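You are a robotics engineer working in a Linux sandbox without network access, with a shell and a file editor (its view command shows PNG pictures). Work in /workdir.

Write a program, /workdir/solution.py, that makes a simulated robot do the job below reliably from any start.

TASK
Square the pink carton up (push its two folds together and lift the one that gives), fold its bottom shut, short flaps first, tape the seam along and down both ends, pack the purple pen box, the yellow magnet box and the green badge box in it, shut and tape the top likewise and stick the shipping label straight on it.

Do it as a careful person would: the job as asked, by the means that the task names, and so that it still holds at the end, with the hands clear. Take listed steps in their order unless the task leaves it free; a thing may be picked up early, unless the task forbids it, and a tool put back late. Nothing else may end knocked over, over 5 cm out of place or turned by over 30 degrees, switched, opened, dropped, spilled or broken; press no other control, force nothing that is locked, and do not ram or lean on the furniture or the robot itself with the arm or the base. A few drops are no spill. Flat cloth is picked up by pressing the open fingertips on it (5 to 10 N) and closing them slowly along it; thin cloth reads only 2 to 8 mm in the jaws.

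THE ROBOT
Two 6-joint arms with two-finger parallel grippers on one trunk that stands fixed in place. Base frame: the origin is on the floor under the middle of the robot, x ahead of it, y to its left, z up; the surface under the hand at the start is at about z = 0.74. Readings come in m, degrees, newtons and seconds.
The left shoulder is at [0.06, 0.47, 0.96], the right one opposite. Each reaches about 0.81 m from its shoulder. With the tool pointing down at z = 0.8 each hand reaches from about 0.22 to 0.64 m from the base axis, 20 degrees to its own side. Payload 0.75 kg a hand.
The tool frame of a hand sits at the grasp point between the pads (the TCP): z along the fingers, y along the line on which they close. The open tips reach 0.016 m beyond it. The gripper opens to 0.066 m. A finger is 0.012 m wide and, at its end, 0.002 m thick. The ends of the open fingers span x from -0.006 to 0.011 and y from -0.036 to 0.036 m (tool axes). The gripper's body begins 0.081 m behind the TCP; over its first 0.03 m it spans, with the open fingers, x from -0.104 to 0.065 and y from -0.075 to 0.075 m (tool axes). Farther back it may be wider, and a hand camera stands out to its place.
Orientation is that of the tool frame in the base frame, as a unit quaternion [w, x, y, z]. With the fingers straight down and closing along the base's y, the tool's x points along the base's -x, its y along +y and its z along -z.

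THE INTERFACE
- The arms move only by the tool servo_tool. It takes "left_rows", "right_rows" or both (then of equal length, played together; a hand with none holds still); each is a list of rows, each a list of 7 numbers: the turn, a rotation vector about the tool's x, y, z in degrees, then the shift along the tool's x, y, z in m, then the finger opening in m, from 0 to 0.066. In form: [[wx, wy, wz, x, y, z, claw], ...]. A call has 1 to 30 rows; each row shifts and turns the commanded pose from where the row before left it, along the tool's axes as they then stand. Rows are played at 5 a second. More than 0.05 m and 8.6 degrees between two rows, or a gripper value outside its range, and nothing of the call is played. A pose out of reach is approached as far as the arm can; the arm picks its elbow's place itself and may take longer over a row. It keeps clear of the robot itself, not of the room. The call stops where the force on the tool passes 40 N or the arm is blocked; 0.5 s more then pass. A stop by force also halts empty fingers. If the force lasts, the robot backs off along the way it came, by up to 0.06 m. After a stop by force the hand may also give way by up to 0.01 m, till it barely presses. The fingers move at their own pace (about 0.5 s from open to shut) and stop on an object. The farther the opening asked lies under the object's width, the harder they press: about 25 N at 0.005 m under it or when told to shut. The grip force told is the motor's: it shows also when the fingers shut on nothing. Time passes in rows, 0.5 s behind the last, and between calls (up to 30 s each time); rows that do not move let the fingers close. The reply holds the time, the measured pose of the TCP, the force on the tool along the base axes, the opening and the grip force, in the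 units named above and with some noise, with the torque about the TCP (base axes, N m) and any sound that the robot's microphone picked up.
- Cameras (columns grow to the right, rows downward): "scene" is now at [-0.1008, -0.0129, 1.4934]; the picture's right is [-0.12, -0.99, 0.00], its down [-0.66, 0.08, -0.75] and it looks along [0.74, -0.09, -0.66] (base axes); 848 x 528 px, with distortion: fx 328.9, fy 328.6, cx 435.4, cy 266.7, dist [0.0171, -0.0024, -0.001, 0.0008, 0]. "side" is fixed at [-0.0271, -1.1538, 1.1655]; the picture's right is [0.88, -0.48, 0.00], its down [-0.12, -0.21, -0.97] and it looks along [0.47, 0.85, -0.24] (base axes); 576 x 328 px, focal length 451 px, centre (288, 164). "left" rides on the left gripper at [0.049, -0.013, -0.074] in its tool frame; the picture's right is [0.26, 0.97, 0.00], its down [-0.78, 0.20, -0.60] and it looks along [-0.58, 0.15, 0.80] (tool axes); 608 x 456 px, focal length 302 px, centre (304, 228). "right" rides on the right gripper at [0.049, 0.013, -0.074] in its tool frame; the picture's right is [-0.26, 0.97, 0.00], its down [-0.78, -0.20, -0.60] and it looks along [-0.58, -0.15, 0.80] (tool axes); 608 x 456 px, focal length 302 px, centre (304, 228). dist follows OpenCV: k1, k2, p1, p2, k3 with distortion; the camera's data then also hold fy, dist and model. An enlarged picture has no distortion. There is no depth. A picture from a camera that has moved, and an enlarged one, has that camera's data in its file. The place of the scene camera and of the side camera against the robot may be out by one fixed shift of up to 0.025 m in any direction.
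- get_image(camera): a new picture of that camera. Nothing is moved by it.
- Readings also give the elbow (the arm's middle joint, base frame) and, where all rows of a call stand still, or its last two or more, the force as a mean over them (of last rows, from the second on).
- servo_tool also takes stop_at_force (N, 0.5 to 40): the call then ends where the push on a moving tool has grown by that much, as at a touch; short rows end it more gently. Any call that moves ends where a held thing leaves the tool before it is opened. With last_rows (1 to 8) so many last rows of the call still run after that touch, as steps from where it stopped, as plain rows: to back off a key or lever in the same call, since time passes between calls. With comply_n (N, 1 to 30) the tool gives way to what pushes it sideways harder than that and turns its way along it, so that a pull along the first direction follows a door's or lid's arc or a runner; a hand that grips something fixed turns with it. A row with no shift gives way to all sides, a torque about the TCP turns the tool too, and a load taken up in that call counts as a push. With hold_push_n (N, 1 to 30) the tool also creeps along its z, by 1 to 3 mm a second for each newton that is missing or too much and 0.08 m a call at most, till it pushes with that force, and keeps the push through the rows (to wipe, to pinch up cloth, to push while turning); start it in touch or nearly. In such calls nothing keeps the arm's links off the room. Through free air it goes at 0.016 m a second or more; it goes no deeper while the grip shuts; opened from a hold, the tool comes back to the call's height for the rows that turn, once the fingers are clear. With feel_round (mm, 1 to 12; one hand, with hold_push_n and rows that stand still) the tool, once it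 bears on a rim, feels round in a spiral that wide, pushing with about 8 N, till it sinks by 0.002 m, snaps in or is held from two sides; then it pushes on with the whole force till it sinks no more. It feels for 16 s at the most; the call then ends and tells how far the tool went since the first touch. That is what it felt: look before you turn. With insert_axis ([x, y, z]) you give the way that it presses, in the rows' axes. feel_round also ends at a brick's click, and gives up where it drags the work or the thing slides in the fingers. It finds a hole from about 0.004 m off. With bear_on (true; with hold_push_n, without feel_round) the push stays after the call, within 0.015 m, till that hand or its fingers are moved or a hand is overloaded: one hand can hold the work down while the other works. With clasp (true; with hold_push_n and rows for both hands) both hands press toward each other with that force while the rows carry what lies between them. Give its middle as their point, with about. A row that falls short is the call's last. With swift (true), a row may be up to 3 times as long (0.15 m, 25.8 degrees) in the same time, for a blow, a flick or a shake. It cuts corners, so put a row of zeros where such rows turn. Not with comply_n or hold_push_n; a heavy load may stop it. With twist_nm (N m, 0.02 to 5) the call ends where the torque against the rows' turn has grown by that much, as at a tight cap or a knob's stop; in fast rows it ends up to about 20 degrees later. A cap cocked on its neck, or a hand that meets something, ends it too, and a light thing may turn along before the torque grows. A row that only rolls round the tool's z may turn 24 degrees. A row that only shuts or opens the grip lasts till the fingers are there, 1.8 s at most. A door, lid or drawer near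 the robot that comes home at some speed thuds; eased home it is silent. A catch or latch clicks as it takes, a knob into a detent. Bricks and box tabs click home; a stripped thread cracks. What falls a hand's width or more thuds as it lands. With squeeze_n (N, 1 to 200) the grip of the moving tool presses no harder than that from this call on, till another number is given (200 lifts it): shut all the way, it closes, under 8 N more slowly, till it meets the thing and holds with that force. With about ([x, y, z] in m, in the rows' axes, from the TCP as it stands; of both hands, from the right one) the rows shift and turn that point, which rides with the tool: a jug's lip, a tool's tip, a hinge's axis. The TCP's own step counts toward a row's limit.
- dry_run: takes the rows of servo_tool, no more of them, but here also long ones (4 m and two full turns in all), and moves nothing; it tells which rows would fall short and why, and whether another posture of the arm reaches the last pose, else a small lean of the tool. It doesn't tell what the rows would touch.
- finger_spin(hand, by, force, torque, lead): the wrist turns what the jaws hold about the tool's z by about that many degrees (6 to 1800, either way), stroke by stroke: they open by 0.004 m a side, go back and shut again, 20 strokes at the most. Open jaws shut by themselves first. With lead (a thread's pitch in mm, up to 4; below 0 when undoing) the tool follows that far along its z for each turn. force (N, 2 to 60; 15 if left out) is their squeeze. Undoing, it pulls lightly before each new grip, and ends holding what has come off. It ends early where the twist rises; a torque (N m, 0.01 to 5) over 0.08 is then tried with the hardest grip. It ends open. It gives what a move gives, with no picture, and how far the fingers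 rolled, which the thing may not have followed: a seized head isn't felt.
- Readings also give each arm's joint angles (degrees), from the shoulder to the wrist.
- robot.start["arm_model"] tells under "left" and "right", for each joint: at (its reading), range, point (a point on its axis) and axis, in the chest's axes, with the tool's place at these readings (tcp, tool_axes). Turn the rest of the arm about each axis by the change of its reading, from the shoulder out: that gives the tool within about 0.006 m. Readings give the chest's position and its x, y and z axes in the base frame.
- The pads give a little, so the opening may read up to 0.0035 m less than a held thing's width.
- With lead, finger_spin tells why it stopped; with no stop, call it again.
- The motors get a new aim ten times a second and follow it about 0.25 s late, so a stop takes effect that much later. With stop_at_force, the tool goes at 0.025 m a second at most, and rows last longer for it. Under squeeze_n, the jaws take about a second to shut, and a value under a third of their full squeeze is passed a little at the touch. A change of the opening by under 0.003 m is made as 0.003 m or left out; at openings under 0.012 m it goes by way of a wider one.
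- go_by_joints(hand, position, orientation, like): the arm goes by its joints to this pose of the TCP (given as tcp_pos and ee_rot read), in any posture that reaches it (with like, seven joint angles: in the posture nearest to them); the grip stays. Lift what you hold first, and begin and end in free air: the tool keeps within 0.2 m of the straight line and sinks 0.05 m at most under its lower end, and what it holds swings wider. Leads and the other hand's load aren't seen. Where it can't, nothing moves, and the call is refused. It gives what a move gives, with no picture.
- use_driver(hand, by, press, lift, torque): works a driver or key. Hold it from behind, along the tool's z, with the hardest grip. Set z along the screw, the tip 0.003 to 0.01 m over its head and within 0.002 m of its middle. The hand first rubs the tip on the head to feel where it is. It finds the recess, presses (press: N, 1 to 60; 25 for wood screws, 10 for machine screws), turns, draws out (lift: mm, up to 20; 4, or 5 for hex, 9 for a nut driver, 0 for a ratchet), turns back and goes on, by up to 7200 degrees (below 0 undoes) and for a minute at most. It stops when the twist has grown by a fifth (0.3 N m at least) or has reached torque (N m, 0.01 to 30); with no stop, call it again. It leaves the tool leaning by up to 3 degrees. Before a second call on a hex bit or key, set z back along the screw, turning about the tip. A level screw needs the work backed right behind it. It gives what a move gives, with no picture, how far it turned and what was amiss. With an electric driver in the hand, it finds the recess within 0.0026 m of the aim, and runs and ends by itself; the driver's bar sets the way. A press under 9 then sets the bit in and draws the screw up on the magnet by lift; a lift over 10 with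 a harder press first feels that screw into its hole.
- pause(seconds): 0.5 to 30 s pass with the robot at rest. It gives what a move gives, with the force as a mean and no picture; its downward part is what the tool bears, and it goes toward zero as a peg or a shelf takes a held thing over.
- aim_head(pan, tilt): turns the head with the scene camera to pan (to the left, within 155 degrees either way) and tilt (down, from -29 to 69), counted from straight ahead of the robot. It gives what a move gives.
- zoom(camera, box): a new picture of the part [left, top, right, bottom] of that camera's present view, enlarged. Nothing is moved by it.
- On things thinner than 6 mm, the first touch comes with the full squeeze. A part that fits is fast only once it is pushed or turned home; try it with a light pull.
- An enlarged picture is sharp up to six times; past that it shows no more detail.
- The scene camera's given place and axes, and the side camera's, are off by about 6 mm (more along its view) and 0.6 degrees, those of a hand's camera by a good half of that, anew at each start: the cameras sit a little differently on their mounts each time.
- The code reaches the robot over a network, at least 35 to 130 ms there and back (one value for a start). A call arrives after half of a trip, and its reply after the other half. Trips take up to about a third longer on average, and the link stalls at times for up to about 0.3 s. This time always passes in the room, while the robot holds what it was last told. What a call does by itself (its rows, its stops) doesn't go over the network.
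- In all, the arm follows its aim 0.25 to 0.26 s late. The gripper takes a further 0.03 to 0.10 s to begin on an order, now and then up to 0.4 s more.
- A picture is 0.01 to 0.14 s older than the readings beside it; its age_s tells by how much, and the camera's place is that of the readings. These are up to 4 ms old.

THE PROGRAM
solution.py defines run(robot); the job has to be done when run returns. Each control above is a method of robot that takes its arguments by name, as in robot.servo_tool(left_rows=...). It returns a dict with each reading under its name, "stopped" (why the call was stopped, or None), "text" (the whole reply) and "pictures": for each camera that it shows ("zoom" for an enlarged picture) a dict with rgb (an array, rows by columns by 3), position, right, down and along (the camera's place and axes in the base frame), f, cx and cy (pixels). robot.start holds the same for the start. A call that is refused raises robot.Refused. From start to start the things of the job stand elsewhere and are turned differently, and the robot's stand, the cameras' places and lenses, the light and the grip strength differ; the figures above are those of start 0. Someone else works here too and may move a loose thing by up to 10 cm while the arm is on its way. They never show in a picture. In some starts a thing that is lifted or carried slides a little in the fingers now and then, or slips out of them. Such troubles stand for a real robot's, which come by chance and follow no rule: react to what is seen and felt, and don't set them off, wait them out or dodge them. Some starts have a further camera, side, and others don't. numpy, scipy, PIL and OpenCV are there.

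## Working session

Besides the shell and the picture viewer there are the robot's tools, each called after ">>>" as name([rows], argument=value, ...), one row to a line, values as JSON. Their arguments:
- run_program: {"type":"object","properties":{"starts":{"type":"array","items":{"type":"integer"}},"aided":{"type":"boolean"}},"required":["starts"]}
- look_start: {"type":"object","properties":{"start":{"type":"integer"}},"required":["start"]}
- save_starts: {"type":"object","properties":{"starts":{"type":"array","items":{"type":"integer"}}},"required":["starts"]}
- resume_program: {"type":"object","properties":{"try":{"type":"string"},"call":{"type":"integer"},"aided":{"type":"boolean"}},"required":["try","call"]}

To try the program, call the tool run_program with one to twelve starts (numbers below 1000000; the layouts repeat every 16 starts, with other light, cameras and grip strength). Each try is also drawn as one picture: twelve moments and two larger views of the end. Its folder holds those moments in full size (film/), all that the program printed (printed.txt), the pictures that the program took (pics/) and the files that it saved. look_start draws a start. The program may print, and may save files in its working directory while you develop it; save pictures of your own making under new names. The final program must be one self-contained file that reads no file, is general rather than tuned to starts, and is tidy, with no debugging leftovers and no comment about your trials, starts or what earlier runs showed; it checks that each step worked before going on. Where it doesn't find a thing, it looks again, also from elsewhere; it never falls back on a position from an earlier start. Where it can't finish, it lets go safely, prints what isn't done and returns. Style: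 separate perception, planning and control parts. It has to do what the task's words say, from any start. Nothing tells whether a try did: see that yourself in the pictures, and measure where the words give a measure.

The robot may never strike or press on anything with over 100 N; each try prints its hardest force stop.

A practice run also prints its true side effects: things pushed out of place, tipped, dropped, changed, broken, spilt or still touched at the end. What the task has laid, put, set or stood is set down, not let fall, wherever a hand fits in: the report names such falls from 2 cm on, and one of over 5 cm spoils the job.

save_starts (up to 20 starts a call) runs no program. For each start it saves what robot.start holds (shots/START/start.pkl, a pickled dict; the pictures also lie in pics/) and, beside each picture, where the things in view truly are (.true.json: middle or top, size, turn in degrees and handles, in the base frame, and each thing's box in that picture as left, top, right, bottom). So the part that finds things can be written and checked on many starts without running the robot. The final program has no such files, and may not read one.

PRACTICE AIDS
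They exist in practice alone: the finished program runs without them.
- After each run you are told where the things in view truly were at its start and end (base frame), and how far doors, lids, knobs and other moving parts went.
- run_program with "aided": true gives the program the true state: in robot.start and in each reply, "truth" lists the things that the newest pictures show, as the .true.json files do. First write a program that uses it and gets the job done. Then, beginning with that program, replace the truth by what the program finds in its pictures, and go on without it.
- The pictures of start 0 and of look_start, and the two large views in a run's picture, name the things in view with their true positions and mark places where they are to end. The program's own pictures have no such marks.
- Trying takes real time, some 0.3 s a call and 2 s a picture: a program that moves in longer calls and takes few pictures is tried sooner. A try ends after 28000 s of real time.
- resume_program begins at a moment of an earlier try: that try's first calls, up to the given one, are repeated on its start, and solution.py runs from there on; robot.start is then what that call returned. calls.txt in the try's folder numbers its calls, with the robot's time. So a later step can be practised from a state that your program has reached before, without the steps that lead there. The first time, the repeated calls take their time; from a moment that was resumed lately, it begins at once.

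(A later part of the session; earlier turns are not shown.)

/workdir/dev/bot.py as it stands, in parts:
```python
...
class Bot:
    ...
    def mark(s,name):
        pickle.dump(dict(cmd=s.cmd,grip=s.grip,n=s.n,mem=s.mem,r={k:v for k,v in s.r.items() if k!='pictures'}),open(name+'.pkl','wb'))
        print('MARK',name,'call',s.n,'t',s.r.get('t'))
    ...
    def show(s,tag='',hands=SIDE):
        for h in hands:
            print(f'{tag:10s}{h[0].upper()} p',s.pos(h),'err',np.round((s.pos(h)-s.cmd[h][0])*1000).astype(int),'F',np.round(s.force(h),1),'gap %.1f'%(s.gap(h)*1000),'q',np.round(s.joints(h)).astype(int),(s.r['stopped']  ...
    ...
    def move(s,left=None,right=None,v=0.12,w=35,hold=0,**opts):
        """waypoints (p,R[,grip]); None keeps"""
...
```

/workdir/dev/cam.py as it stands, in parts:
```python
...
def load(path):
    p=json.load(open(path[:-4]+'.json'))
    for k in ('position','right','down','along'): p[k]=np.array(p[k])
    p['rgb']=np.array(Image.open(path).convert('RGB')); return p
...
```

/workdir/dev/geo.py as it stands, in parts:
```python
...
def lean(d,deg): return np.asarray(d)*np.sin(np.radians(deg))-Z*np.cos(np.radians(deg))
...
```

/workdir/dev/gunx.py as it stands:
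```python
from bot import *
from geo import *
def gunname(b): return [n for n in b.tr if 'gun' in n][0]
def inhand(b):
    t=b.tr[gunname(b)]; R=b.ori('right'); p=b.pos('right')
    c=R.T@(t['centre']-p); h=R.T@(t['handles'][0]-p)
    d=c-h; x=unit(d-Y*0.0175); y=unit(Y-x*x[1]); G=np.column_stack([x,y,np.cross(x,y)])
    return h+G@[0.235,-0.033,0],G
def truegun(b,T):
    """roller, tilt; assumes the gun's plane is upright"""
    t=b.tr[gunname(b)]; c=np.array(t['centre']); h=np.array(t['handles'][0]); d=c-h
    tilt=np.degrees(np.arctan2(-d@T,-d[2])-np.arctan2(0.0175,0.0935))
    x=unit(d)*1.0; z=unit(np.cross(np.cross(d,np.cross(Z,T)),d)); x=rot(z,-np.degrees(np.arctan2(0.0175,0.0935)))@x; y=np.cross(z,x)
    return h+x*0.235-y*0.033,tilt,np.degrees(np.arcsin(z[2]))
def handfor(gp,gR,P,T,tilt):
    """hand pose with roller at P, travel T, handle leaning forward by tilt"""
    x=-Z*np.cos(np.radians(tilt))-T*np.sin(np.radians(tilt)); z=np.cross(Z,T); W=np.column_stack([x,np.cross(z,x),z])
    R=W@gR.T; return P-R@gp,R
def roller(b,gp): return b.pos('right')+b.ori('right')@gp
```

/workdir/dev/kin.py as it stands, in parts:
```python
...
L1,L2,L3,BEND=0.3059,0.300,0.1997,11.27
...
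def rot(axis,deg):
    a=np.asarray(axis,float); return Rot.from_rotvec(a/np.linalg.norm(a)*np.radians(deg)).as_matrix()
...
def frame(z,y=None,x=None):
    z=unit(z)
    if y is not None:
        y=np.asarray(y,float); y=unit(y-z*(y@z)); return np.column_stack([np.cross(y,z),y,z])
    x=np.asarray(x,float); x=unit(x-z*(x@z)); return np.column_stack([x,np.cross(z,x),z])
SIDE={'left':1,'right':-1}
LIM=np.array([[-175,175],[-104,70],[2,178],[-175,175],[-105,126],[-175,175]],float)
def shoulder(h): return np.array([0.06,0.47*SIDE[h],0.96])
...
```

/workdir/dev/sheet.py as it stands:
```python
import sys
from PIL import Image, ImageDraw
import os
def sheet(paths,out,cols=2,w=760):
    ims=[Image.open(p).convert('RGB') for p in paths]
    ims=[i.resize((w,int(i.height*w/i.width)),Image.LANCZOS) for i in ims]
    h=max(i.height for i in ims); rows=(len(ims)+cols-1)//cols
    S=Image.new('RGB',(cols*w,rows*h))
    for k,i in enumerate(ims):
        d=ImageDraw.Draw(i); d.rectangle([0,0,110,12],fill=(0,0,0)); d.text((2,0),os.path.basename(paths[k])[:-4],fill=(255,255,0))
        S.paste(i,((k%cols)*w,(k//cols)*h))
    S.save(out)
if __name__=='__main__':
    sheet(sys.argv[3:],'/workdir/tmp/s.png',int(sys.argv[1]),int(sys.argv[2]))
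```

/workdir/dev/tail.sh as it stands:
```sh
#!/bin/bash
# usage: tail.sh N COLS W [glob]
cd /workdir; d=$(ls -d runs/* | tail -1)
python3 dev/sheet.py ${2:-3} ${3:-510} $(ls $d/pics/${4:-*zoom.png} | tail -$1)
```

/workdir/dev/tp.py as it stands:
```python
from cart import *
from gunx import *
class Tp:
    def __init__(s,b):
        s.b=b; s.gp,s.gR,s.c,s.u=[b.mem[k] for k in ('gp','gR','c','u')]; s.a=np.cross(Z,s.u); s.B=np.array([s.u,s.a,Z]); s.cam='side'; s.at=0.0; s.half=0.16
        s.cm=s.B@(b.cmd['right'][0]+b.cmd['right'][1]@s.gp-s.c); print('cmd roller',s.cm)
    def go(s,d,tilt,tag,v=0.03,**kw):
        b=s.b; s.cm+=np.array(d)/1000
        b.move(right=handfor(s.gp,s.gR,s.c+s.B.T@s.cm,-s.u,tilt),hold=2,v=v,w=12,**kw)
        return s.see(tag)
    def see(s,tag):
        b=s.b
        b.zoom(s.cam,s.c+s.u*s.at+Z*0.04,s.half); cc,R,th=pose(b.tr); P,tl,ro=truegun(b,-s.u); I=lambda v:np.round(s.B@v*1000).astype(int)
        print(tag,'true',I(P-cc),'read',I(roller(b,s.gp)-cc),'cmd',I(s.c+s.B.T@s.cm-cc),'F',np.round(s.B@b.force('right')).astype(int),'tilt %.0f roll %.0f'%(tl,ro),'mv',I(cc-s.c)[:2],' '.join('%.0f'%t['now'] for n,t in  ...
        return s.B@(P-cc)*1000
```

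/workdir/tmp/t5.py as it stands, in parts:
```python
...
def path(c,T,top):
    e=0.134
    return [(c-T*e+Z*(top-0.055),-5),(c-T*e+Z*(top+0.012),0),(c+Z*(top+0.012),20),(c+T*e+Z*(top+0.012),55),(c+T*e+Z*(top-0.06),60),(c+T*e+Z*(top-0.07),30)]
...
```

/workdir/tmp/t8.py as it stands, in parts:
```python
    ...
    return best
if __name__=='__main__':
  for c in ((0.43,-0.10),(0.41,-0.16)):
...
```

>>> resume_program(try="041_start11", call=175, aided=true)

```text
start 11: the program ran to its end; ended at 315 s after 19 calls; force stops 0; side effects: order carton front bottom is still touched; order gun is still touched; picture: runs/042_start11/film.png
truly, at the start (base frame, m): pink carton middle [0.461, -0.084, 0.742], turned -97.0 degrees; purple pen box middle [0.489, 0.245, 0.755], turned -160.0 degrees; pink carton inside top [0.417, -0.079, 0.828], turned -97.0 degrees; yellow magnet box middle [0.353, 0.112, 0.756], turned 101.0 degrees; green badge box middle [0.497, 0.152, 0.758], turned 174.0 degrees; shipping label middle [0.648, 0.115, 0.815], turned -118.0 degrees; pink carton front bottom flap middle [0.368, -0.073, 0.742], turned to 0.0 degrees (shut 90.0, open 0.0); pink carton left bottom flap middle [0.376, -0.038, 0.749], turned to 0.0 degrees (shut 90.0, open 0.0); pink carton back bottom flap middle [0.347, -0.241, 0.752], turned to 0.0 degrees (shut 90.0, open 0.0); pink carton left wall middle [0.466, -0.05, 0.749], turned to 2.0 degrees (shut 90.0, open 0.0); pink carton back wall middle [0.44, -0.253, 0.752], turned to 178.0 degrees (shut 90.0, open 0.0); pink carton left top flap middle [0.555, -0.061, 0.749], turned to 0.0 degrees (shut 90.0, open 0.0); pink carton front top flap middle [0.554, -0.096, 0.742], turned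 to 0.0 degrees (shut 90.0, open 0.0); pink carton back top flap middle [0.533, -0.265, 0.752], turned to 0.0 degrees (shut 90.0, open 0.0)
truly, at the end (base frame, m): pink carton middle [0.421, -0.188, 0.876], turned -1.0 degrees; purple pen box middle [0.489, 0.245, 0.755], turned -160.0 degrees; pink carton inside top [0.422, -0.101, 0.921], turned -1.0 degrees; yellow magnet box middle [0.352, 0.118, 0.756], turned 103.0 degrees; green badge box middle [0.481, 0.143, 0.758], turned 173.0 degrees; shipping label middle [0.648, 0.115, 0.815], turned -118.0 degrees; pink carton right bottom flap middle [0.503, -0.1, 0.923], turned to 90.0 degrees (shut 90.0, open 0.0); pink carton front bottom flap middle [0.421, -0.144, 0.927], turned to 90.3 degrees (shut 90.0, open 0.0); pink carton back bottom flap middle [0.428, -0.057, 0.928], turned to 89.3 degrees (shut 90.0, open 0.0); pink carton right wall middle [0.547, -0.102, 0.876], turned to 87.8 degrees (shut 90.0, open 0.0); teal tape gun middle [0.236, -0.107, 1.068], turned 6.0 degrees; pink carton back wall middle [0.429, -0.014, 0.876], turned to 92.2 degrees (shut 90.0, open 0.0); pink carton left bottom flap middle [0.346, -0.101, 0.923], turned to 90.0 degrees (shut 90.0, open 0.0); pink carton right top flap middle [0.546, -0.102, 0.787], turned to 0.1 degrees (shut 90.0, open 0.0); pink carton front top flap middle [0.421, -0.186, 0.783], turned to 1.9 degrees (shut 90.0, open 0.0); pink carton back top flap middle [0.429, -0.014, 0.783], turned to -0.4 degrees (shut 90.0, open 0.0)
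truly, parts that move: pink carton front bottom flap turns from 90 (shut) to 0 (open) degrees: 0 at the start, 0 to 90.3 on the way, 90.3 at the end; pink carton left bottom flap turns from 90 (shut) to 0 (open) degrees: 0 at the start, 0 to 90 on the way, 90 at the end; pink carton back bottom flap turns from 90 (shut) to 0 (open) degrees: 0 at the start, 0 to 89.9 on the way, 89.3 at the end; pink carton left wall turns from 90 (shut) to 0 (open) degrees: 2 at the start, 2 to 87.9 on the way, 87.8 at the end; pink carton back wall turns from 90 (shut) to 0 (open) degrees: 178 at the start, 92.1 to 178 on the way, 92.2 at the end; pink carton left top flap turns from 90 (shut) to 0 (open) degrees: 0 at the start, 0 to 1.2 on the way, 1.2 at the end; pink carton front top flap turns from 90 (shut) to 0 (open) degrees: 0 at the start, 0 to 1.9 on the way, 1.9 at the end; pink carton back top flap turns from 90 (shut) to 0 (open) degrees: 0 at the start, -0.4 to 0 on the way, -0.4 at the end
0         L p [ 0.352 -0.103  0.945] err [ 3 -5 22] F [0.1 0.2 9.5] gap 66.1 q [ 71  37  70 -44  39  64] 
0         R p [ 0.411 -0.118  1.139] err [ 4 -5 -1] F [3.1 0.8 5.8] gap 22.4 q [ 27   1 102  81  51  59] 
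cmd roller [ 0.018 -0.016  0.055]
   NOTE ['heard: rip']
ease true [51  1 65] read [ 32 -25  59] cmd [ 37 -19  73] F [-3 -2 -2] tilt 26 roll -5 mv [-4  3] 89 90
letgo true [51  1 65] read [ 32 -25  59] cmd [ 37 -19  73] F [-3 -2 -2] tilt 26 roll -5 mv [-4  3] 89 90
   NOTE ['heard: rip']
roll true [34  0 65] read [ 17 -26  60] cmd [ 12 -20  73] F [4 1 1] tilt 26 roll -5 mv [-4  3] 89 90
roll true [-8 -1 65] read [-17 -28  60] cmd [-18 -20  78] F [ 3  2 -1] tilt 28 roll -5 mv [-4  3] 89 90
roll true [-48   3  65] read [-49 -26  62] cmd [-48 -19  83] F [ 3  2 -3] tilt 30 roll -5 mv [-4  3] 89 90
   NOTE ['heard: snap']
roll true [-79   2  75] read [-80 -26  70] cmd [-78 -21  91] F [ 2  2 -3] tilt 36 roll -4 mv [-4  3] 89 90
roll true [-101    4   67] read [-103  -29   55] cmd [-103  -21   76] F [ 2  2 -3] tilt 46 roll -4 mv [-4  3] 89 90
hold      L p [ 0.491 -0.11   0.949] err [ 3 -4 16] F [ 1.4 -2.   7.2] gap 0.0 q [ 52  53  39  10  40 -14] 
   PLAN WARN right 5 [ 0.17  -0.105  1.107] [ 71.578 -29.282 140.309 170.445  11.489 -46.526] [ 73.202 -29.295 141.143 179.571  12.461 -56.396]
   NOTE ['right hand out of reach, approached as far as the arm can: row 7 (row 7: joint 4 at its end (1 is at the shoulder); short by 0.007 m and 1.0 degrees)']
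roll true [-107    1   67] read [-109  -33   53] cmd [-113  -23   76] F [ 1  3 -4] tilt 53 roll -3 mv [-4  3] 89 90
MARK end call 194 t 315.1
```

```bash
cd /workdir; dev/tail.sh 8 3 480
```

```text
(no output)
```

View /workdir/tmp/s.png

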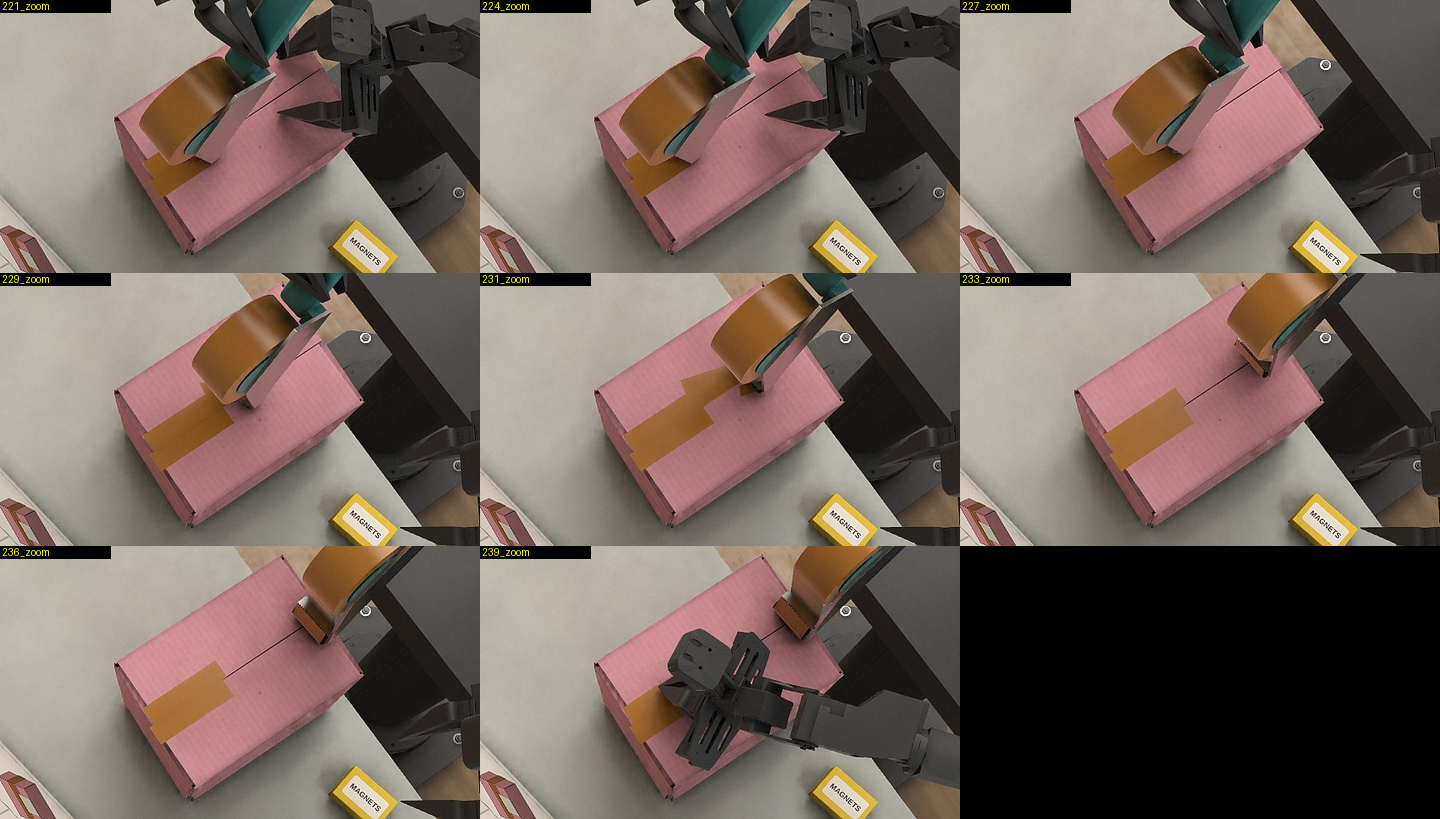

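```bash
cd /workdir
cat > tmp/t9.py <<'EOF'
import sys; sys.path.insert(0,'/workdir/dev')
from gunx import *
d=pickle.load(open('/workdir/runs/041_start11/top.pkl','rb')); gp,gR,c,u=[d['mem'][k] for k in ('gp','gR','c','u')]; a=np.cross(Z,u); B=np.array([u,a,Z])
print(gp,gR,c,u)
for tl in (35,40,45,50,55):
  q=np.array([27,1,102,81,51,59.])
  for P in [(-80,65),(-120,65),(-130,60),(-115,45),(-110,20),(-110,5)]:
    q=ik('right',*handfor(gp,gR,c+B.T@np.array([P[0],-20,P[1]])/1000,-u,tl),q); print(np.round(q[3:]).astype(int),end=' ')
  print(tl)
EOF
python3 tmp/t9.py
```

```text
[-0.199 -0.046  0.054] [[-0.956 -0.053 -0.289]
 [-0.055  0.998 -0.   ]
 [ 0.289  0.016 -0.957]] [ 0.429 -0.104  0.876] [ 0.999 -0.047  0.   ]
[92 28 41] [92 19 43] [96 17 40] [104  21  31] [116  24  18] [122  26  10] 35
[101  23  28] [107  14  25] [116  12  17] [121  17  11] [132  21  -2] [138  24  -9] 40
[116  19  10] [138  11  -9] [154  10 -24] [146  15 -18] [152  21 -25] [156  25 -29] 45
[136  18 -14] [174  13 -49] [-173   14  -61] [171  18 -46] [170  24 -46] [171  28 -47] 50
[158  20 -39] [ 15 -18 107] [ 23 -20 100] [  8 -23 114] [  3 -30 118] [  3 -34 119] 55
```

```bash
cd /workdir; cat > solution.py <<'EOF'
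import sys; sys.path.insert(0,'/workdir/dev')
from tp import *
def run(robot):
    b=Bot(robot,'/workdir/runs/041_start11/top.pkl')
    t=Tp(b); go=t.go; c,u=t.c,t.u
    pL,RL=b.cmd['left']
    b.move(left=[(pL+Z*0.05,RL),(pL+Z*0.08+Y*0.2,RL)])
    p=go([0,0,38],20,'hop')
    p=go([-25,-3,0],20,'hop')
    p=go([0,0,-30],25,'down')
    p=go([-40,-p[1]/2,0],30,'roll')
    p=go([-50,-p[1]/2,0],38,'roll')
    R=frame(lean(rot(Z,-60)@X,45),y=rot(Z,30)@X)
    P=c+u*0.06+Z*0.06
    b.move(left=[(P+Z*0.08+Y*0.1,R,0.0),(P+Z*0.04,R),(P-Z*0.025,R)],hold=2); b.show('hold',['left'])
    b.mark('end'); t.cam='scene'; t.at=-0.1; t.half=0.12
    p=go([-25,-p[1]/2,0],42,'roll')
    p=go([-15,-p[1]/2,-5],42,'corner')
    p=go([0,-p[1]/2,-10],42,'corner')
    p=go([15,-p[1]/2,-10],42,'corner')
    p=go([20,-p[1]/2,-10],42,'wall')
    p=go([10,-p[1]/2,-10],42,'wall')
    p=go([0,-p[1]/2,-10],42,'wall')
    b.mark('wall')
EOF
```

```text
(no output)
```

>>> resume_program(try="041_start11", call=175, aided=true)

```text
start 11: the program ran to its end; ended at 323 s after 28 calls; force stops 0; side effects: order carton front bottom is still touched; order gun is still touched; picture: runs/043_start11/film.png
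truly, at the start (base frame, m): pink carton middle [0.461, -0.084, 0.742], turned -97.0 degrees; purple pen box middle [0.489, 0.245, 0.755], turned -160.0 degrees; pink carton inside top [0.417, -0.079, 0.828], turned -97.0 degrees; yellow magnet box middle [0.353, 0.112, 0.756], turned 101.0 degrees; green badge box middle [0.497, 0.152, 0.758], turned 174.0 degrees; shipping label middle [0.648, 0.115, 0.815], turned -118.0 degrees; pink carton front bottom flap middle [0.368, -0.073, 0.742], turned to 0.0 degrees (shut 90.0, open 0.0); pink carton left bottom flap middle [0.376, -0.038, 0.749], turned to 0.0 degrees (shut 90.0, open 0.0); pink carton back bottom flap middle [0.347, -0.241, 0.752], turned to 0.0 degrees (shut 90.0, open 0.0); pink carton left wall middle [0.466, -0.05, 0.749], turned to 2.0 degrees (shut 90.0, open 0.0); pink carton back wall middle [0.44, -0.253, 0.752], turned to 178.0 degrees (shut 90.0, open 0.0); pink carton left top flap middle [0.555, -0.061, 0.749], turned to 0.0 degrees (shut 90.0, open 0.0); pink carton front top flap middle [0.554, -0.096, 0.742], turned to 0.0 degrees (shut 90.0, open 0.0); pink carton back top flap middle [0.533, -0.265, 0.752], turned to 0.0 degrees (shut 90.0, open 0.0)
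truly, at the end (base frame, m): pink carton middle [0.421, -0.187, 0.876], turned -1.0 degrees; purple pen box middle [0.489, 0.245, 0.755], turned -160.0 degrees; pink carton inside top [0.422, -0.1, 0.921], turned -1.0 degrees; yellow magnet box middle [0.352, 0.118, 0.756], turned 103.0 degrees; green badge box middle [0.481, 0.143, 0.758], turned 173.0 degrees; shipping label middle [0.648, 0.115, 0.815], turned -118.0 degrees; pink carton right bottom flap middle [0.503, -0.099, 0.923], turned to 90.1 degrees (shut 90.0, open 0.0); pink carton front bottom flap middle [0.421, -0.143, 0.927], turned to 90.3 degrees (shut 90.0, open 0.0); pink carton right wall middle [0.547, -0.101, 0.876], turned to 87.8 degrees (shut 90.0, open 0.0); pink carton back bottom flap middle [0.428, -0.056, 0.927], turned to 90.0 degrees (shut 90.0, open 0.0); teal tape gun middle [0.278, -0.104, 1.056], turned 3.0 degrees; pink carton back wall middle [0.429, -0.013, 0.876], turned to 92.2 degrees (shut 90.0, open 0.0); pink carton left bottom flap middle [0.346, -0.1, 0.923], turned to 90.0 degrees (shut 90.0, open 0.0); pink carton right top flap middle [0.546, -0.101, 0.787], turned to 0.1 degrees (shut 90.0, open 0.0); pink carton front top flap middle [0.421, -0.186, 0.783], turned to 1.3 degrees (shut 90.0, open 0.0); pink carton left wall middle [0.303, -0.098, 0.876], turned to 87.8 degrees (shut 90.0, open 0.0)
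truly, parts that move: pink carton front bottom flap turns from 90 (shut) to 0 (open) degrees: 0 at the start, 0 to 90.3 on the way, 90.3 at the end; pink carton left bottom flap turns from 90 (shut) to 0 (open) degrees: 0 at the start, 0 to 90 on the way, 90 at the end; pink carton back bottom flap turns from 90 (shut) to 0 (open) degrees: 0 at the start, 0 to 90 on the way, 90 at the end; pink carton left wall turns from 90 (shut) to 0 (open) degrees: 2 at the start, 2 to 87.8 on the way, 87.8 at the end; pink carton back wall turns from 90 (shut) to 0 (open) degrees: 178 at the start, 92.2 to 178 on the way, 92.2 at the end; pink carton left top flap turns from 90 (shut) to 0 (open) degrees: 0 at the start, 0 to 1.2 on the way, 1.2 at the end; pink carton front top flap turns from 90 (shut) to 0 (open) degrees: 0 at the start, 0 to 1.6 on the way, 1.3 at the end; pink carton back top flap turns from 90 (shut) to 0 (open) degrees: 0 at the start, -0.1 to 0.5 on the way, 0.5 at the end
cmd roller [ 0.018 -0.016  0.055]
   NOTE ['heard: rip']
hop true [20 -4 67] read [ 17 -30  67] cmd [ 22 -19  93] F [-1 -1 -6] tilt 20 roll -4 mv [-4  3] 89 90
hop true [-2 -7 69] read [ -5 -31  70] cmd [ -3 -22  93] F [ 3  2 -3] tilt 20 roll -4 mv [-4  3] 89 90
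   NOTE ['heard: rip']
down true [ 2  0 65] read [ -1 -22  62] cmd [ -3 -22  63] F [1 1 6] tilt 28 roll -5 mv [-4  3] 89 90
   NOTE ['heard: rip']
roll true [-28  -2  65] read [-36 -28  58] cmd [-43 -22  63] F [3 1 3] tilt 35 roll -4 mv [-4  3] 89 90
   NOTE ['heard: rip, rip']
roll true [-82  -3  65] read [-88 -28  53] cmd [-93 -22  63] F [2 2 0] tilt 42 roll -3 mv [-4  4] 89 90
hold      L p [ 0.494 -0.115  0.949] err [ 5 -9 37] F [ 0.8 -1.1 11.5] gap 0.0 q [ 52  54  39  11  38 -14] 
MARK end call 188 t 311.0
roll true [-109   -1   65] read [-116  -27   50] cmd [-118  -20   63] F [ 2  2 -1] tilt 46 roll -3 mv [-4  4] 89 90
corner true [-123    0   63] read [-129  -26   47] cmd [-133  -20   58] F [ 2  3 -1] tilt 46 roll -3 mv [-4  4] 89 90
   NOTE ['heard: rip']
corner true [-121   -1   64] read [-128  -24   47] cmd [-133  -20   48] F [0 0 3] tilt 47 roll -3 mv [-4  4] 89 90
corner true [-120    2   64] read [-128   -8   45] cmd [-118  -19   38] F [-7  0  8] tilt 48 roll -2 mv [-4  4] 89 90
   NOTE ['heard: rip']
wall true [-74   1  64] read [-93 -19  34] cmd [-98 -20  28] F [-2  0  4] tilt 54 roll -2 mv [-4  4] 90 90
   NOTE ['heard: rip']
wall true [-58   0  63] read [-84 -17  27] cmd [-88 -21  18] F [-2  0  6] tilt 56 roll -2 mv [-4  4] 90 90
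wall true [-50   0  65] read [-82 -15  20] cmd [-88 -21   8] F [-1  0  7] tilt 60 roll -2 mv [-4  4] 90 90
MARK wall call 203 t 323.4
```

```bash
cd /workdir; dev/tail.sh 12 4 400
```

```text
(no output)
```

View /workdir/tmp/s.png

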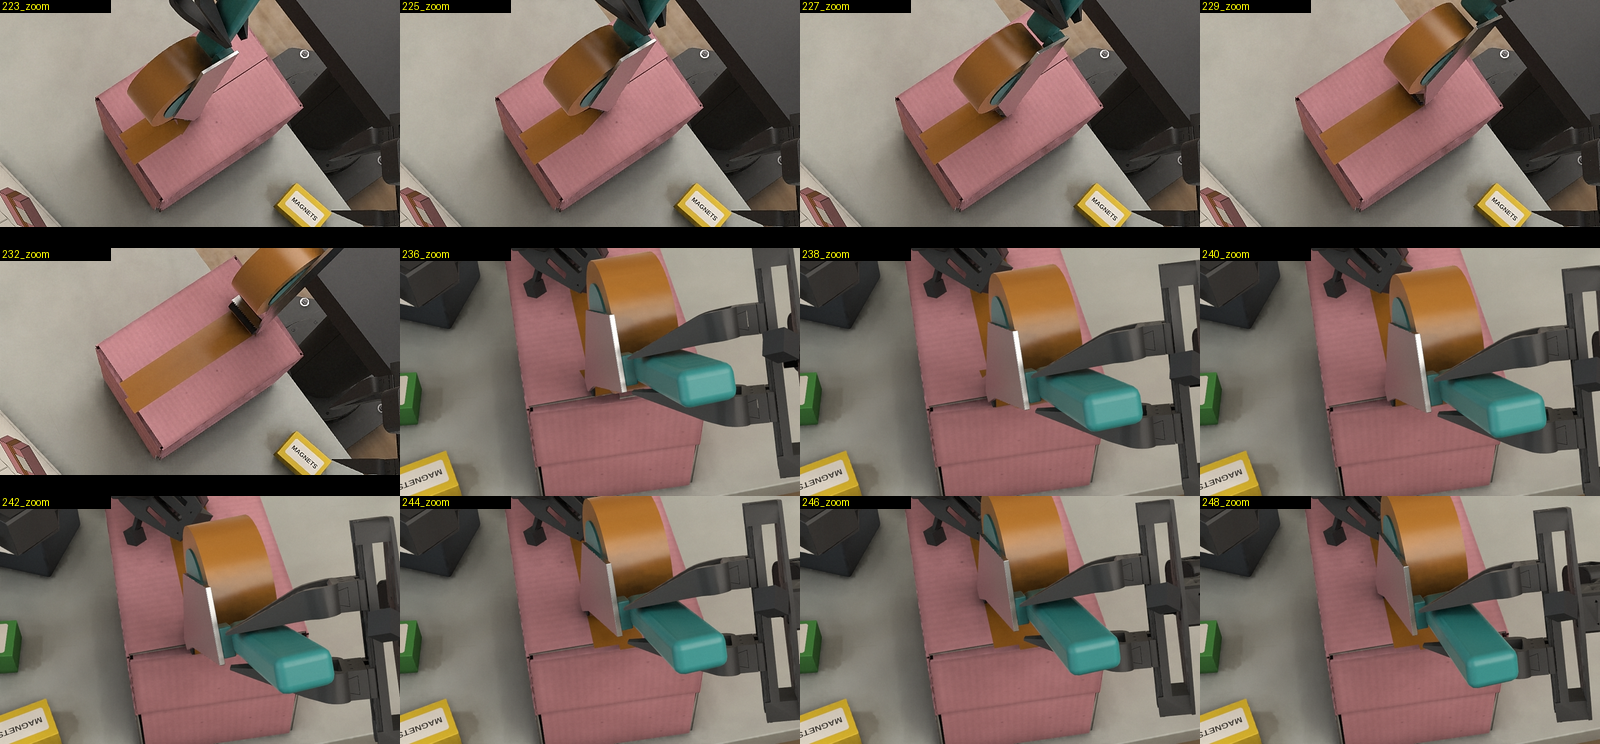

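```bash
cd /workdir; cat > solution.py <<'EOF'
import sys; sys.path.insert(0,'/workdir/dev')
from tp import *
def run(robot):
    b=Bot(robot,'/workdir/runs/043_start11/end.pkl')
    t=Tp(b); go=t.go; c,u=t.c,t.u
    t.cam='scene'; t.at=-0.12; t.half=0.09
    p=go([-35,0,-3],42,'roll')
    p=go([-25,-p[1]/2,8],42,'off')
    p=go([0,-p[1]/2,-15],42,'down')
    p=go([30,-p[1]/2,0],42,'wall')
    p=go([15,-p[1]/2,0],42,'wall')
    p=go([10,-p[1]/2,-10],42,'wall')
    p=go([0,-p[1]/2,-15],42,'wall')
    p=go([0,-p[1]/2,-15],42,'wall')
    b.mark('wall')
    p=go([0,-p[1]/2,0],36,'cut')
    p=go([0,-p[1]/2,0],30,'cut')
    p=go([-50,0,0],30,'away')
    p=go([-20,0,40],30,'away')
EOF
```

```text
(no output)
```

>>> resume_program(try="043_start11", call=188, aided=true)

```text
start 11: the program ran to its end; ended at 335 s after 25 calls; force stops 0; side effects: order carton front bottom is still touched; order gun is still touched; picture: runs/044_start11/film.png
truly, at the start (base frame, m): pink carton middle [0.461, -0.084, 0.742], turned -97.0 degrees; purple pen box middle [0.489, 0.245, 0.755], turned -160.0 degrees; pink carton inside top [0.417, -0.079, 0.828], turned -97.0 degrees; yellow magnet box middle [0.353, 0.112, 0.756], turned 101.0 degrees; green badge box middle [0.497, 0.152, 0.758], turned 174.0 degrees; shipping label middle [0.648, 0.115, 0.815], turned -118.0 degrees; pink carton front bottom flap middle [0.368, -0.073, 0.742], turned to 0.0 degrees (shut 90.0, open 0.0); pink carton left bottom flap middle [0.376, -0.038, 0.749], turned to 0.0 degrees (shut 90.0, open 0.0); pink carton back bottom flap middle [0.347, -0.241, 0.752], turned to 0.0 degrees (shut 90.0, open 0.0); pink carton left wall middle [0.466, -0.05, 0.749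], turned to 2.0 degrees (shut 90.0, open 0.0); pink carton back wall middle [0.44, -0.253, 0.752], turned to 178.0 degrees (shut 90.0, open 0.0); pink carton left top flap middle [0.555, -0.061, 0.749], turned to 0.0 degrees (shut 90.0, open 0.0); pink carton front top flap middle [0.554, -0.096, 0.742], turned to 0.0 degrees (shut 90.0, open 0.0); pink carton back top flap middle [0.533, -0.265, 0.752], turned to 0.0 degrees (shut 90.0, open 0.0)
truly, at the end (base frame, m): pink carton middle [0.422, -0.189, 0.876], turned -1.0 degrees; purple pen box middle [0.489, 0.245, 0.755], turned -160.0 degrees; pink carton inside top [0.423, -0.102, 0.921], turned -1.0 degrees; yellow magnet box middle [0.352, 0.118, 0.756], turned 103.0 degrees; green badge box middle [0.481, 0.143, 0.758], turned 173.0 degrees; shipping label middle [0.648, 0.115, 0.815], turned -118.0 degrees; pink carton right bottom flap middle [0.505, -0.102, 0.923], turned to 90.1 degrees (shut 90.0, open 0.0); pink carton front bottom flap middle [0.422, -0.146, 0.927], turned to 90.3 degrees (shut 90.0, open 0.0); pink carton back bottom flap middle [0.43, -0.059, 0.928], turned to 89.3 degrees (shut 90.0, open 0.0); pink carton right wall middle [0.548, -0.104, 0.876], turned to 87.8 degrees (shut 90.0, open 0.0); teal tape gun middle [0.227, -0.1, 1.06], turned -3.0 degrees; pink carton back wall middle [0.43, -0.016, 0.876], turned to 92.2 degrees (shut 90.0, open 0.0); pink carton left bottom flap middle [0.347, -0.103, 0.923], turned to 90.0 degrees (shut 90.0, open 0.0); pink carton right top flap middle [0.548, -0.104, 0.787], turned to 0.1 degrees (shut 90.0, open 0.0); pink carton front top flap middle [0.422, -0.187, 0.783], turned to 2.6 degrees (shut 90.0, open 0.0); pink carton left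 wall middle [0.304, -0.101, 0.876], turned to 87.8 degrees (shut 90.0, open 0.0)
truly, parts that move: pink carton front bottom flap turns from 90 (shut) to 0 (open) degrees: 0 at the start, 0 to 90.3 on the way, 90.3 at the end; pink carton left bottom flap turns from 90 (shut) to 0 (open) degrees: 0 at the start, 0 to 90 on the way, 90 at the end; pink carton back bottom flap turns from 90 (shut) to 0 (open) degrees: 0 at the start, 0 to 89.3 on the way, 89.3 at the end; pink carton left wall turns from 90 (shut) to 0 (open) degrees: 2 at the start, 2 to 87.9 on the way, 87.8 at the end; pink carton back wall turns from 90 (shut) to 0 (open) degrees: 178 at the start, 92.2 to 178 on the way, 92.2 at the end; pink carton left top flap turns from 90 (shut) to 0 (open) degrees: 0 at the start, 0 to 1.2 on the way, 1.2 at the end; pink carton front top flap turns from 90 (shut) to 0 (open) degrees: 0 at the start, 0 to 2.8 on the way, 2.6 at the end; pink carton back top flap turns from 90 (shut) to 0 (open) degrees: 0 at the start, -0.1 to 0.5 on the way, 0.5 at the end
cmd roller [-0.097 -0.018  0.063]
roll true [-119   -3   64] read [-125  -27   47] cmd [-128  -22   60] F [ 1  2 -1] tilt 46 roll -3 mv [-4  4] 89 90
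   PLAN WARN right 4 [ 0.158 -0.101  1.123] [ 73.6   -30.422 137.287 162.782   5.335 -29.575] [ 75.122 -30.702 137.149 178.935   4.685 -45.35 ]
off true [-151   -5   55] read [-153  -29   43] cmd [-153  -20   68] F [ 1  2 -5] tilt 42 roll -2 mv [-4  4] 89 90
   PLAN WARN right 0 [ 0.158 -0.1    1.118] [ 74.7 -29.1 139.3 176.6   5.9 -43.3] [ 75.177 -30.179 137.808 179.672   5.867 -46.074]
   NOTE ['right hand out of reach, approached as far as the arm can: row 3 (row 3: joint 4 at its end (1 is at the shoulder); short by 0.006 m and 1.0 degrees)']
down true [-150   -4   56] read [-153  -27   42] cmd [-153  -17   53] F [-1  0 -2] tilt 43 roll -3 mv [-4  4] 89 90
wall true [-138   -3   40] read [-131  -27   34] cmd [-123  -16   53] F [-3 -2 -4] tilt 40 roll -3 mv [-4  4] 89 90
wall true [-138   -4   31] read [-117  -25   34] cmd [-108  -14   53] F [-3 -3 -5] tilt 36 roll -3 mv [-4  4] 89 90
   NOTE ['heard: snap, rip, snap']
wall true [-138   -2   25] read [-114  -15   30] cmd [-98 -12  43] F [-5 -2 -1] tilt 34 roll -2 mv [-4  4] 89 90
wall true [-137   -5   24] read [-111   -4   29] cmd [-99 -10  28] F [-6  0  4] tilt 35 roll -1 mv [-3  3] 89 90
   NOTE ['heard: rip, snap']
wall true [-136   -5   23] read [-113    7   26] cmd [-99  -8  13] F [-9  0 10] tilt 37 roll 0 mv [-3  3] 89 90
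MARK wall call 205 t 325.8
   NOTE ['heard: rip, snap']
cut true [-138   -2   23] read [-122   10   21] cmd [-99  -4  13] F [-11  -1   8] tilt 33 roll 0 mv [-3  3] 89 90
cut true [-140   -3   26] read [-123   12   24] cmd [-99  -4  13] F [-11  -1  10] tilt 27 roll 1 mv [-3  3] 89 90
away true [-137   -4   23] read [-141   -6   12] cmd [-149   -2   13] F [2 3 1] tilt 34 roll 0 mv [-3  1] 89 90
away true [-170   -7   36] read [-169  -17   29] cmd [-169   -2   53] F [ 1  0 -5] tilt 31 roll 0 mv [-3  1] 89 90
```

```bash
cd /workdir; dev/tail.sh 12 4 400
```

```text
(no output)
```

View /workdir/tmp/s.png

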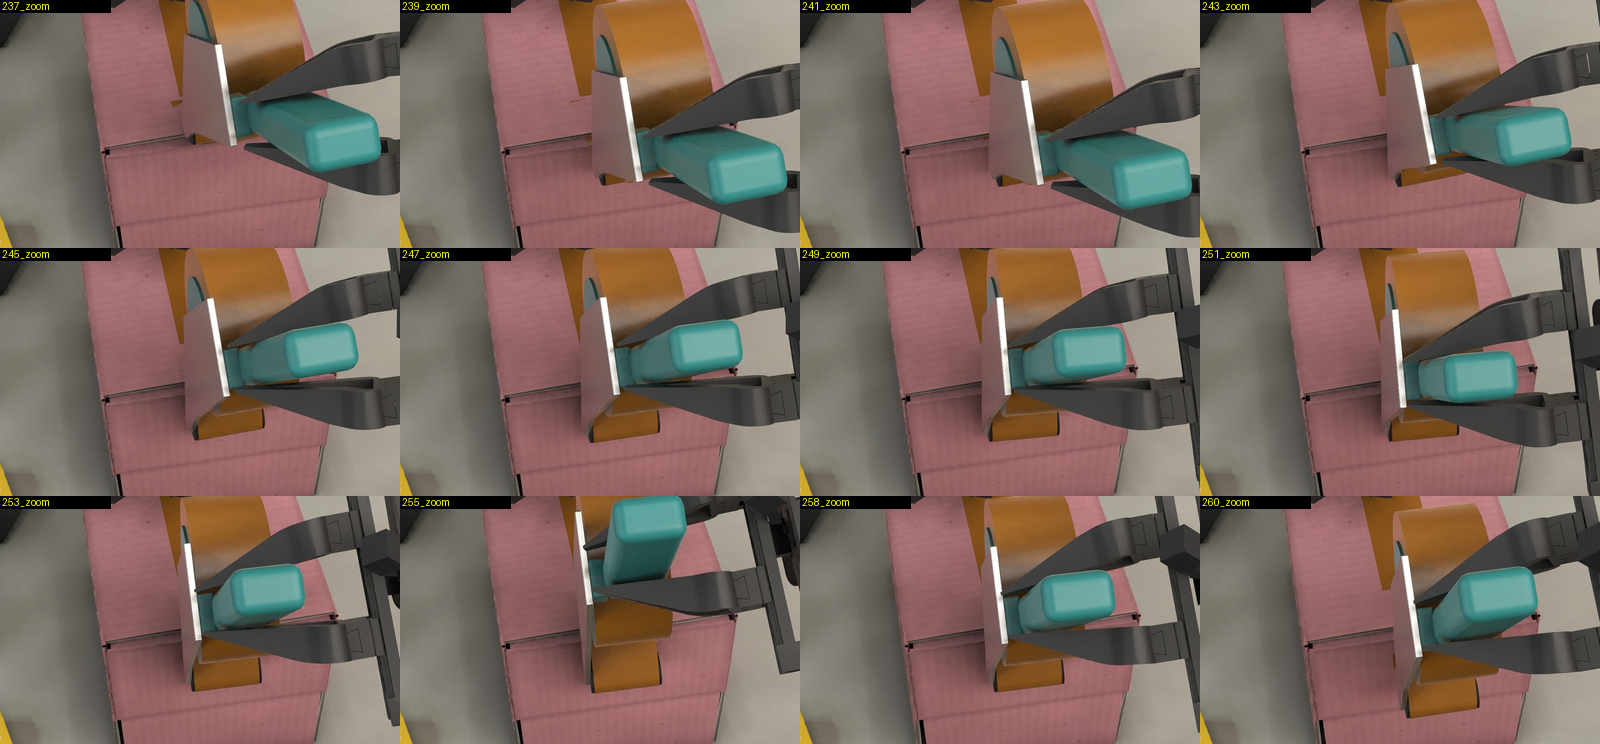

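```bash
cd /workdir
cat > tmp/t10.py <<'EOF'
import sys; sys.path.insert(0,'/workdir/dev')
import numpy as np, itertools
from kin import *
def Rz(a): c,s=np.cos(a),np.sin(a); o=np.zeros_like(a); return np.stack([np.stack([c,-s,o],-1),np.stack([s,c,o],-1),np.stack([o,o,o+1],-1)],-2)
def Ry(a): c,s=np.cos(a),np.sin(a); o=np.zeros_like(a); return np.stack([np.stack([c,o,s],-1),np.stack([o,o+1,o],-1),np.stack([-s,o,c],-1)],-2)
def ikv(h,p,R):
    s=SIDE[h]; w=p-R[...,2]*L3-shoulder(h); d=np.linalg.norm(w,axis=-1); dc=np.minimum(d,L1+L2-1e-4)
    hd=np.arctan2(w[...,1],w[...,0]); r=np.hypot(w[...,0],w[...,1])
    a=np.arccos((L1*L1+dc*dc-L2*L2)/(2*L1*dc)); b=np.arccos((L2*L2+dc*dc-L1*L1)/(2*L2*dc)); el=np.arctan2(r,w[...,2]); q2=el-a-np.radians(BEND); q3=el+b-q2
    M=np.swapaxes(Rz(hd)@Ry(q2+q3),-1,-2)@R
    q=np.stack([-s*hd,q2,q3,-s*np.arctan2(M[...,1,2],M[...,0,2]),np.arccos(np.clip(M[...,2,2],-1,1)),-s*np.arctan2(M[...,2,1],-M[...,2,0])],-1)
    return np.degrees(q),d
def grasp(beta,s,xg=-0.2):
    b=np.radians(beta); z=np.array([np.cos(b),0,-np.sin(b)]); x=s*np.array([-np.sin(b),0,-np.cos(b)])
    return np.array([xg,0.033,0])+z*0.008,frame(z,x=x)   # hand in gun frame
KEY=[(-.155,-.015,0),(-.095,-.015,0),(-.105,.025,10),(-.10,.012,18),(.0,.008,25),(.12,.0,45),(.155,.015,55),(.155,-.005,60),(.10,-.01,62),(.10,-.045,62),(.115,-.04,35),(.17,-.02,35)]
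def path(c,psi,ztop,beta,s,key=KEY):
    T=rot(Z,psi)@X; hp,hR=grasp(beta,s); K=np.array(key); K=np.vstack([np.linspace(a,b,5,endpoint=False) for a,b in zip(K[:-1],K[1:])]+[K[-1:]])
    t=np.radians(K[:,2])[:,None]; x=-Z*np.cos(t)-T*np.sin(t); z=np.cross(Z,T)*np.ones_like(t); W=np.stack([x,np.cross(z,x),z],-1)
    P=T*K[:,:1]+Z*(ztop+K[:,1:2]); 
    return (P+W@hp)[None]+np.c_[c,np.zeros(len(c))][:,None],np.broadcast_to(W@hR,(len(c),)+W.shape)
def score(q,d):
    best=[]
    for br in (0,1):
        Q=q.copy()
        if br: Q[...,3]+=180; Q[...,5]+=180; Q[...,4]*=-1
        Q[...,[3,5]]=np.unwrap(Q[...,[3,5]],period=360,axis=-2)
        for j in (3,5): Q[...,j]-=360*np.round((Q[...,j].max(-1)+Q[...,j].min(-1))/720)[...,None]
        m=np.minimum(Q-LIM[:,0],LIM[:,1]-Q).min((-1,-2)); m=np.minimum(m,np.abs(Q[...,4]).min(-1)*1.5); m=np.minimum(m,(0.606-d.max(-1))*1000)
        best.append((m,Q))
    return best
if __name__=='__main__':
  C=np.array(list(itertools.product(np.arange(.38,.5,.02),np.arange(-.2,-.03,.02))))
  for s,br in ((1,0),(1,1),(-1,0),(-1,1)):
    print('s',s,'branch',br)
    for beta in (20,35,50,65,80,90,105):
        row=[]
        for psi in (120,135,150,165,180,195,210):
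            m=np.minimum(*[score(*ikv('right',*path(C,psi,zt,beta,s)))[br][0] for zt in (.929,.85)]); k=m.argmax()
            row.append('%3d:%3.0f(%.2f %.2f)'%(psi,m[k],*C[k]) if m[k]>0 else ' '*19)
        if any(r.strip() for r in row): print('%4d'%beta,' '.join(row))
EOF
python3 tmp/t10.py
```

```text
s 1 branch 0
  80                                                                                 180:  2(0.44 -0.20)                                        
  90                                                             165:  3(0.48 -0.20) 180: 15(0.42 -0.14) 195:  2(0.38 -0.16)                    
 105                                                             165: 21(0.46 -0.20) 180: 20(0.38 -0.10) 195: 11(0.38 -0.16)                    
s 1 branch 1
s -1 branch 0
  20                     135: 15(0.44 -0.20) 150: 24(0.38 -0.20)                                                                                
  35                     135: 33(0.46 -0.20) 150: 40(0.40 -0.20) 165: 28(0.38 -0.20)                                                            
  50 120: 20(0.40 -0.20) 135: 33(0.46 -0.16) 150: 33(0.42 -0.06) 165: 25(0.38 -0.08) 180: 10(0.38 -0.18)                                        
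  65 120:  6(0.48 -0.16) 135: 10(0.48 -0.04) 150:  4(0.48 -0.04)                                                                                
s -1 branch 1
  80 120: 17(0.38 -0.12) 135: 17(0.48 -0.20) 150: 26(0.48 -0.20) 165: 31(0.44 -0.14) 180: 25(0.38 -0.08)                                        
  90 120: 34(0.40 -0.20) 135: 40(0.46 -0.18) 150: 40(0.42 -0.10) 165: 36(0.38 -0.06) 180: 24(0.38 -0.08) 195:  2(0.38 -0.16)                    
 105 120: 32(0.46 -0.20) 135: 35(0.48 -0.16) 150: 35(0.38 -0.06) 165: 29(0.38 -0.04) 180: 17(0.38 -0.06) 195:  5(0.38 -0.12)                    
```

```bash
cd /workdir
python3 - <<'EOF'
from PIL import Image, ImageDraw
S=Image.new('RGB',(4*440,4*270))
for i in range(16):
    im=Image.open(f'/workdir/shots/{i}/pics/000_scene.png').convert('RGB').crop((240,150,680,420)); ImageDraw.Draw(im).text((2,2),str(i),fill=(255,255,0)); S.paste(im,((i%4)*440,(i//4)*270))
S.save('/workdir/tmp/s.png')
EOF
```

```text
(no output)
```

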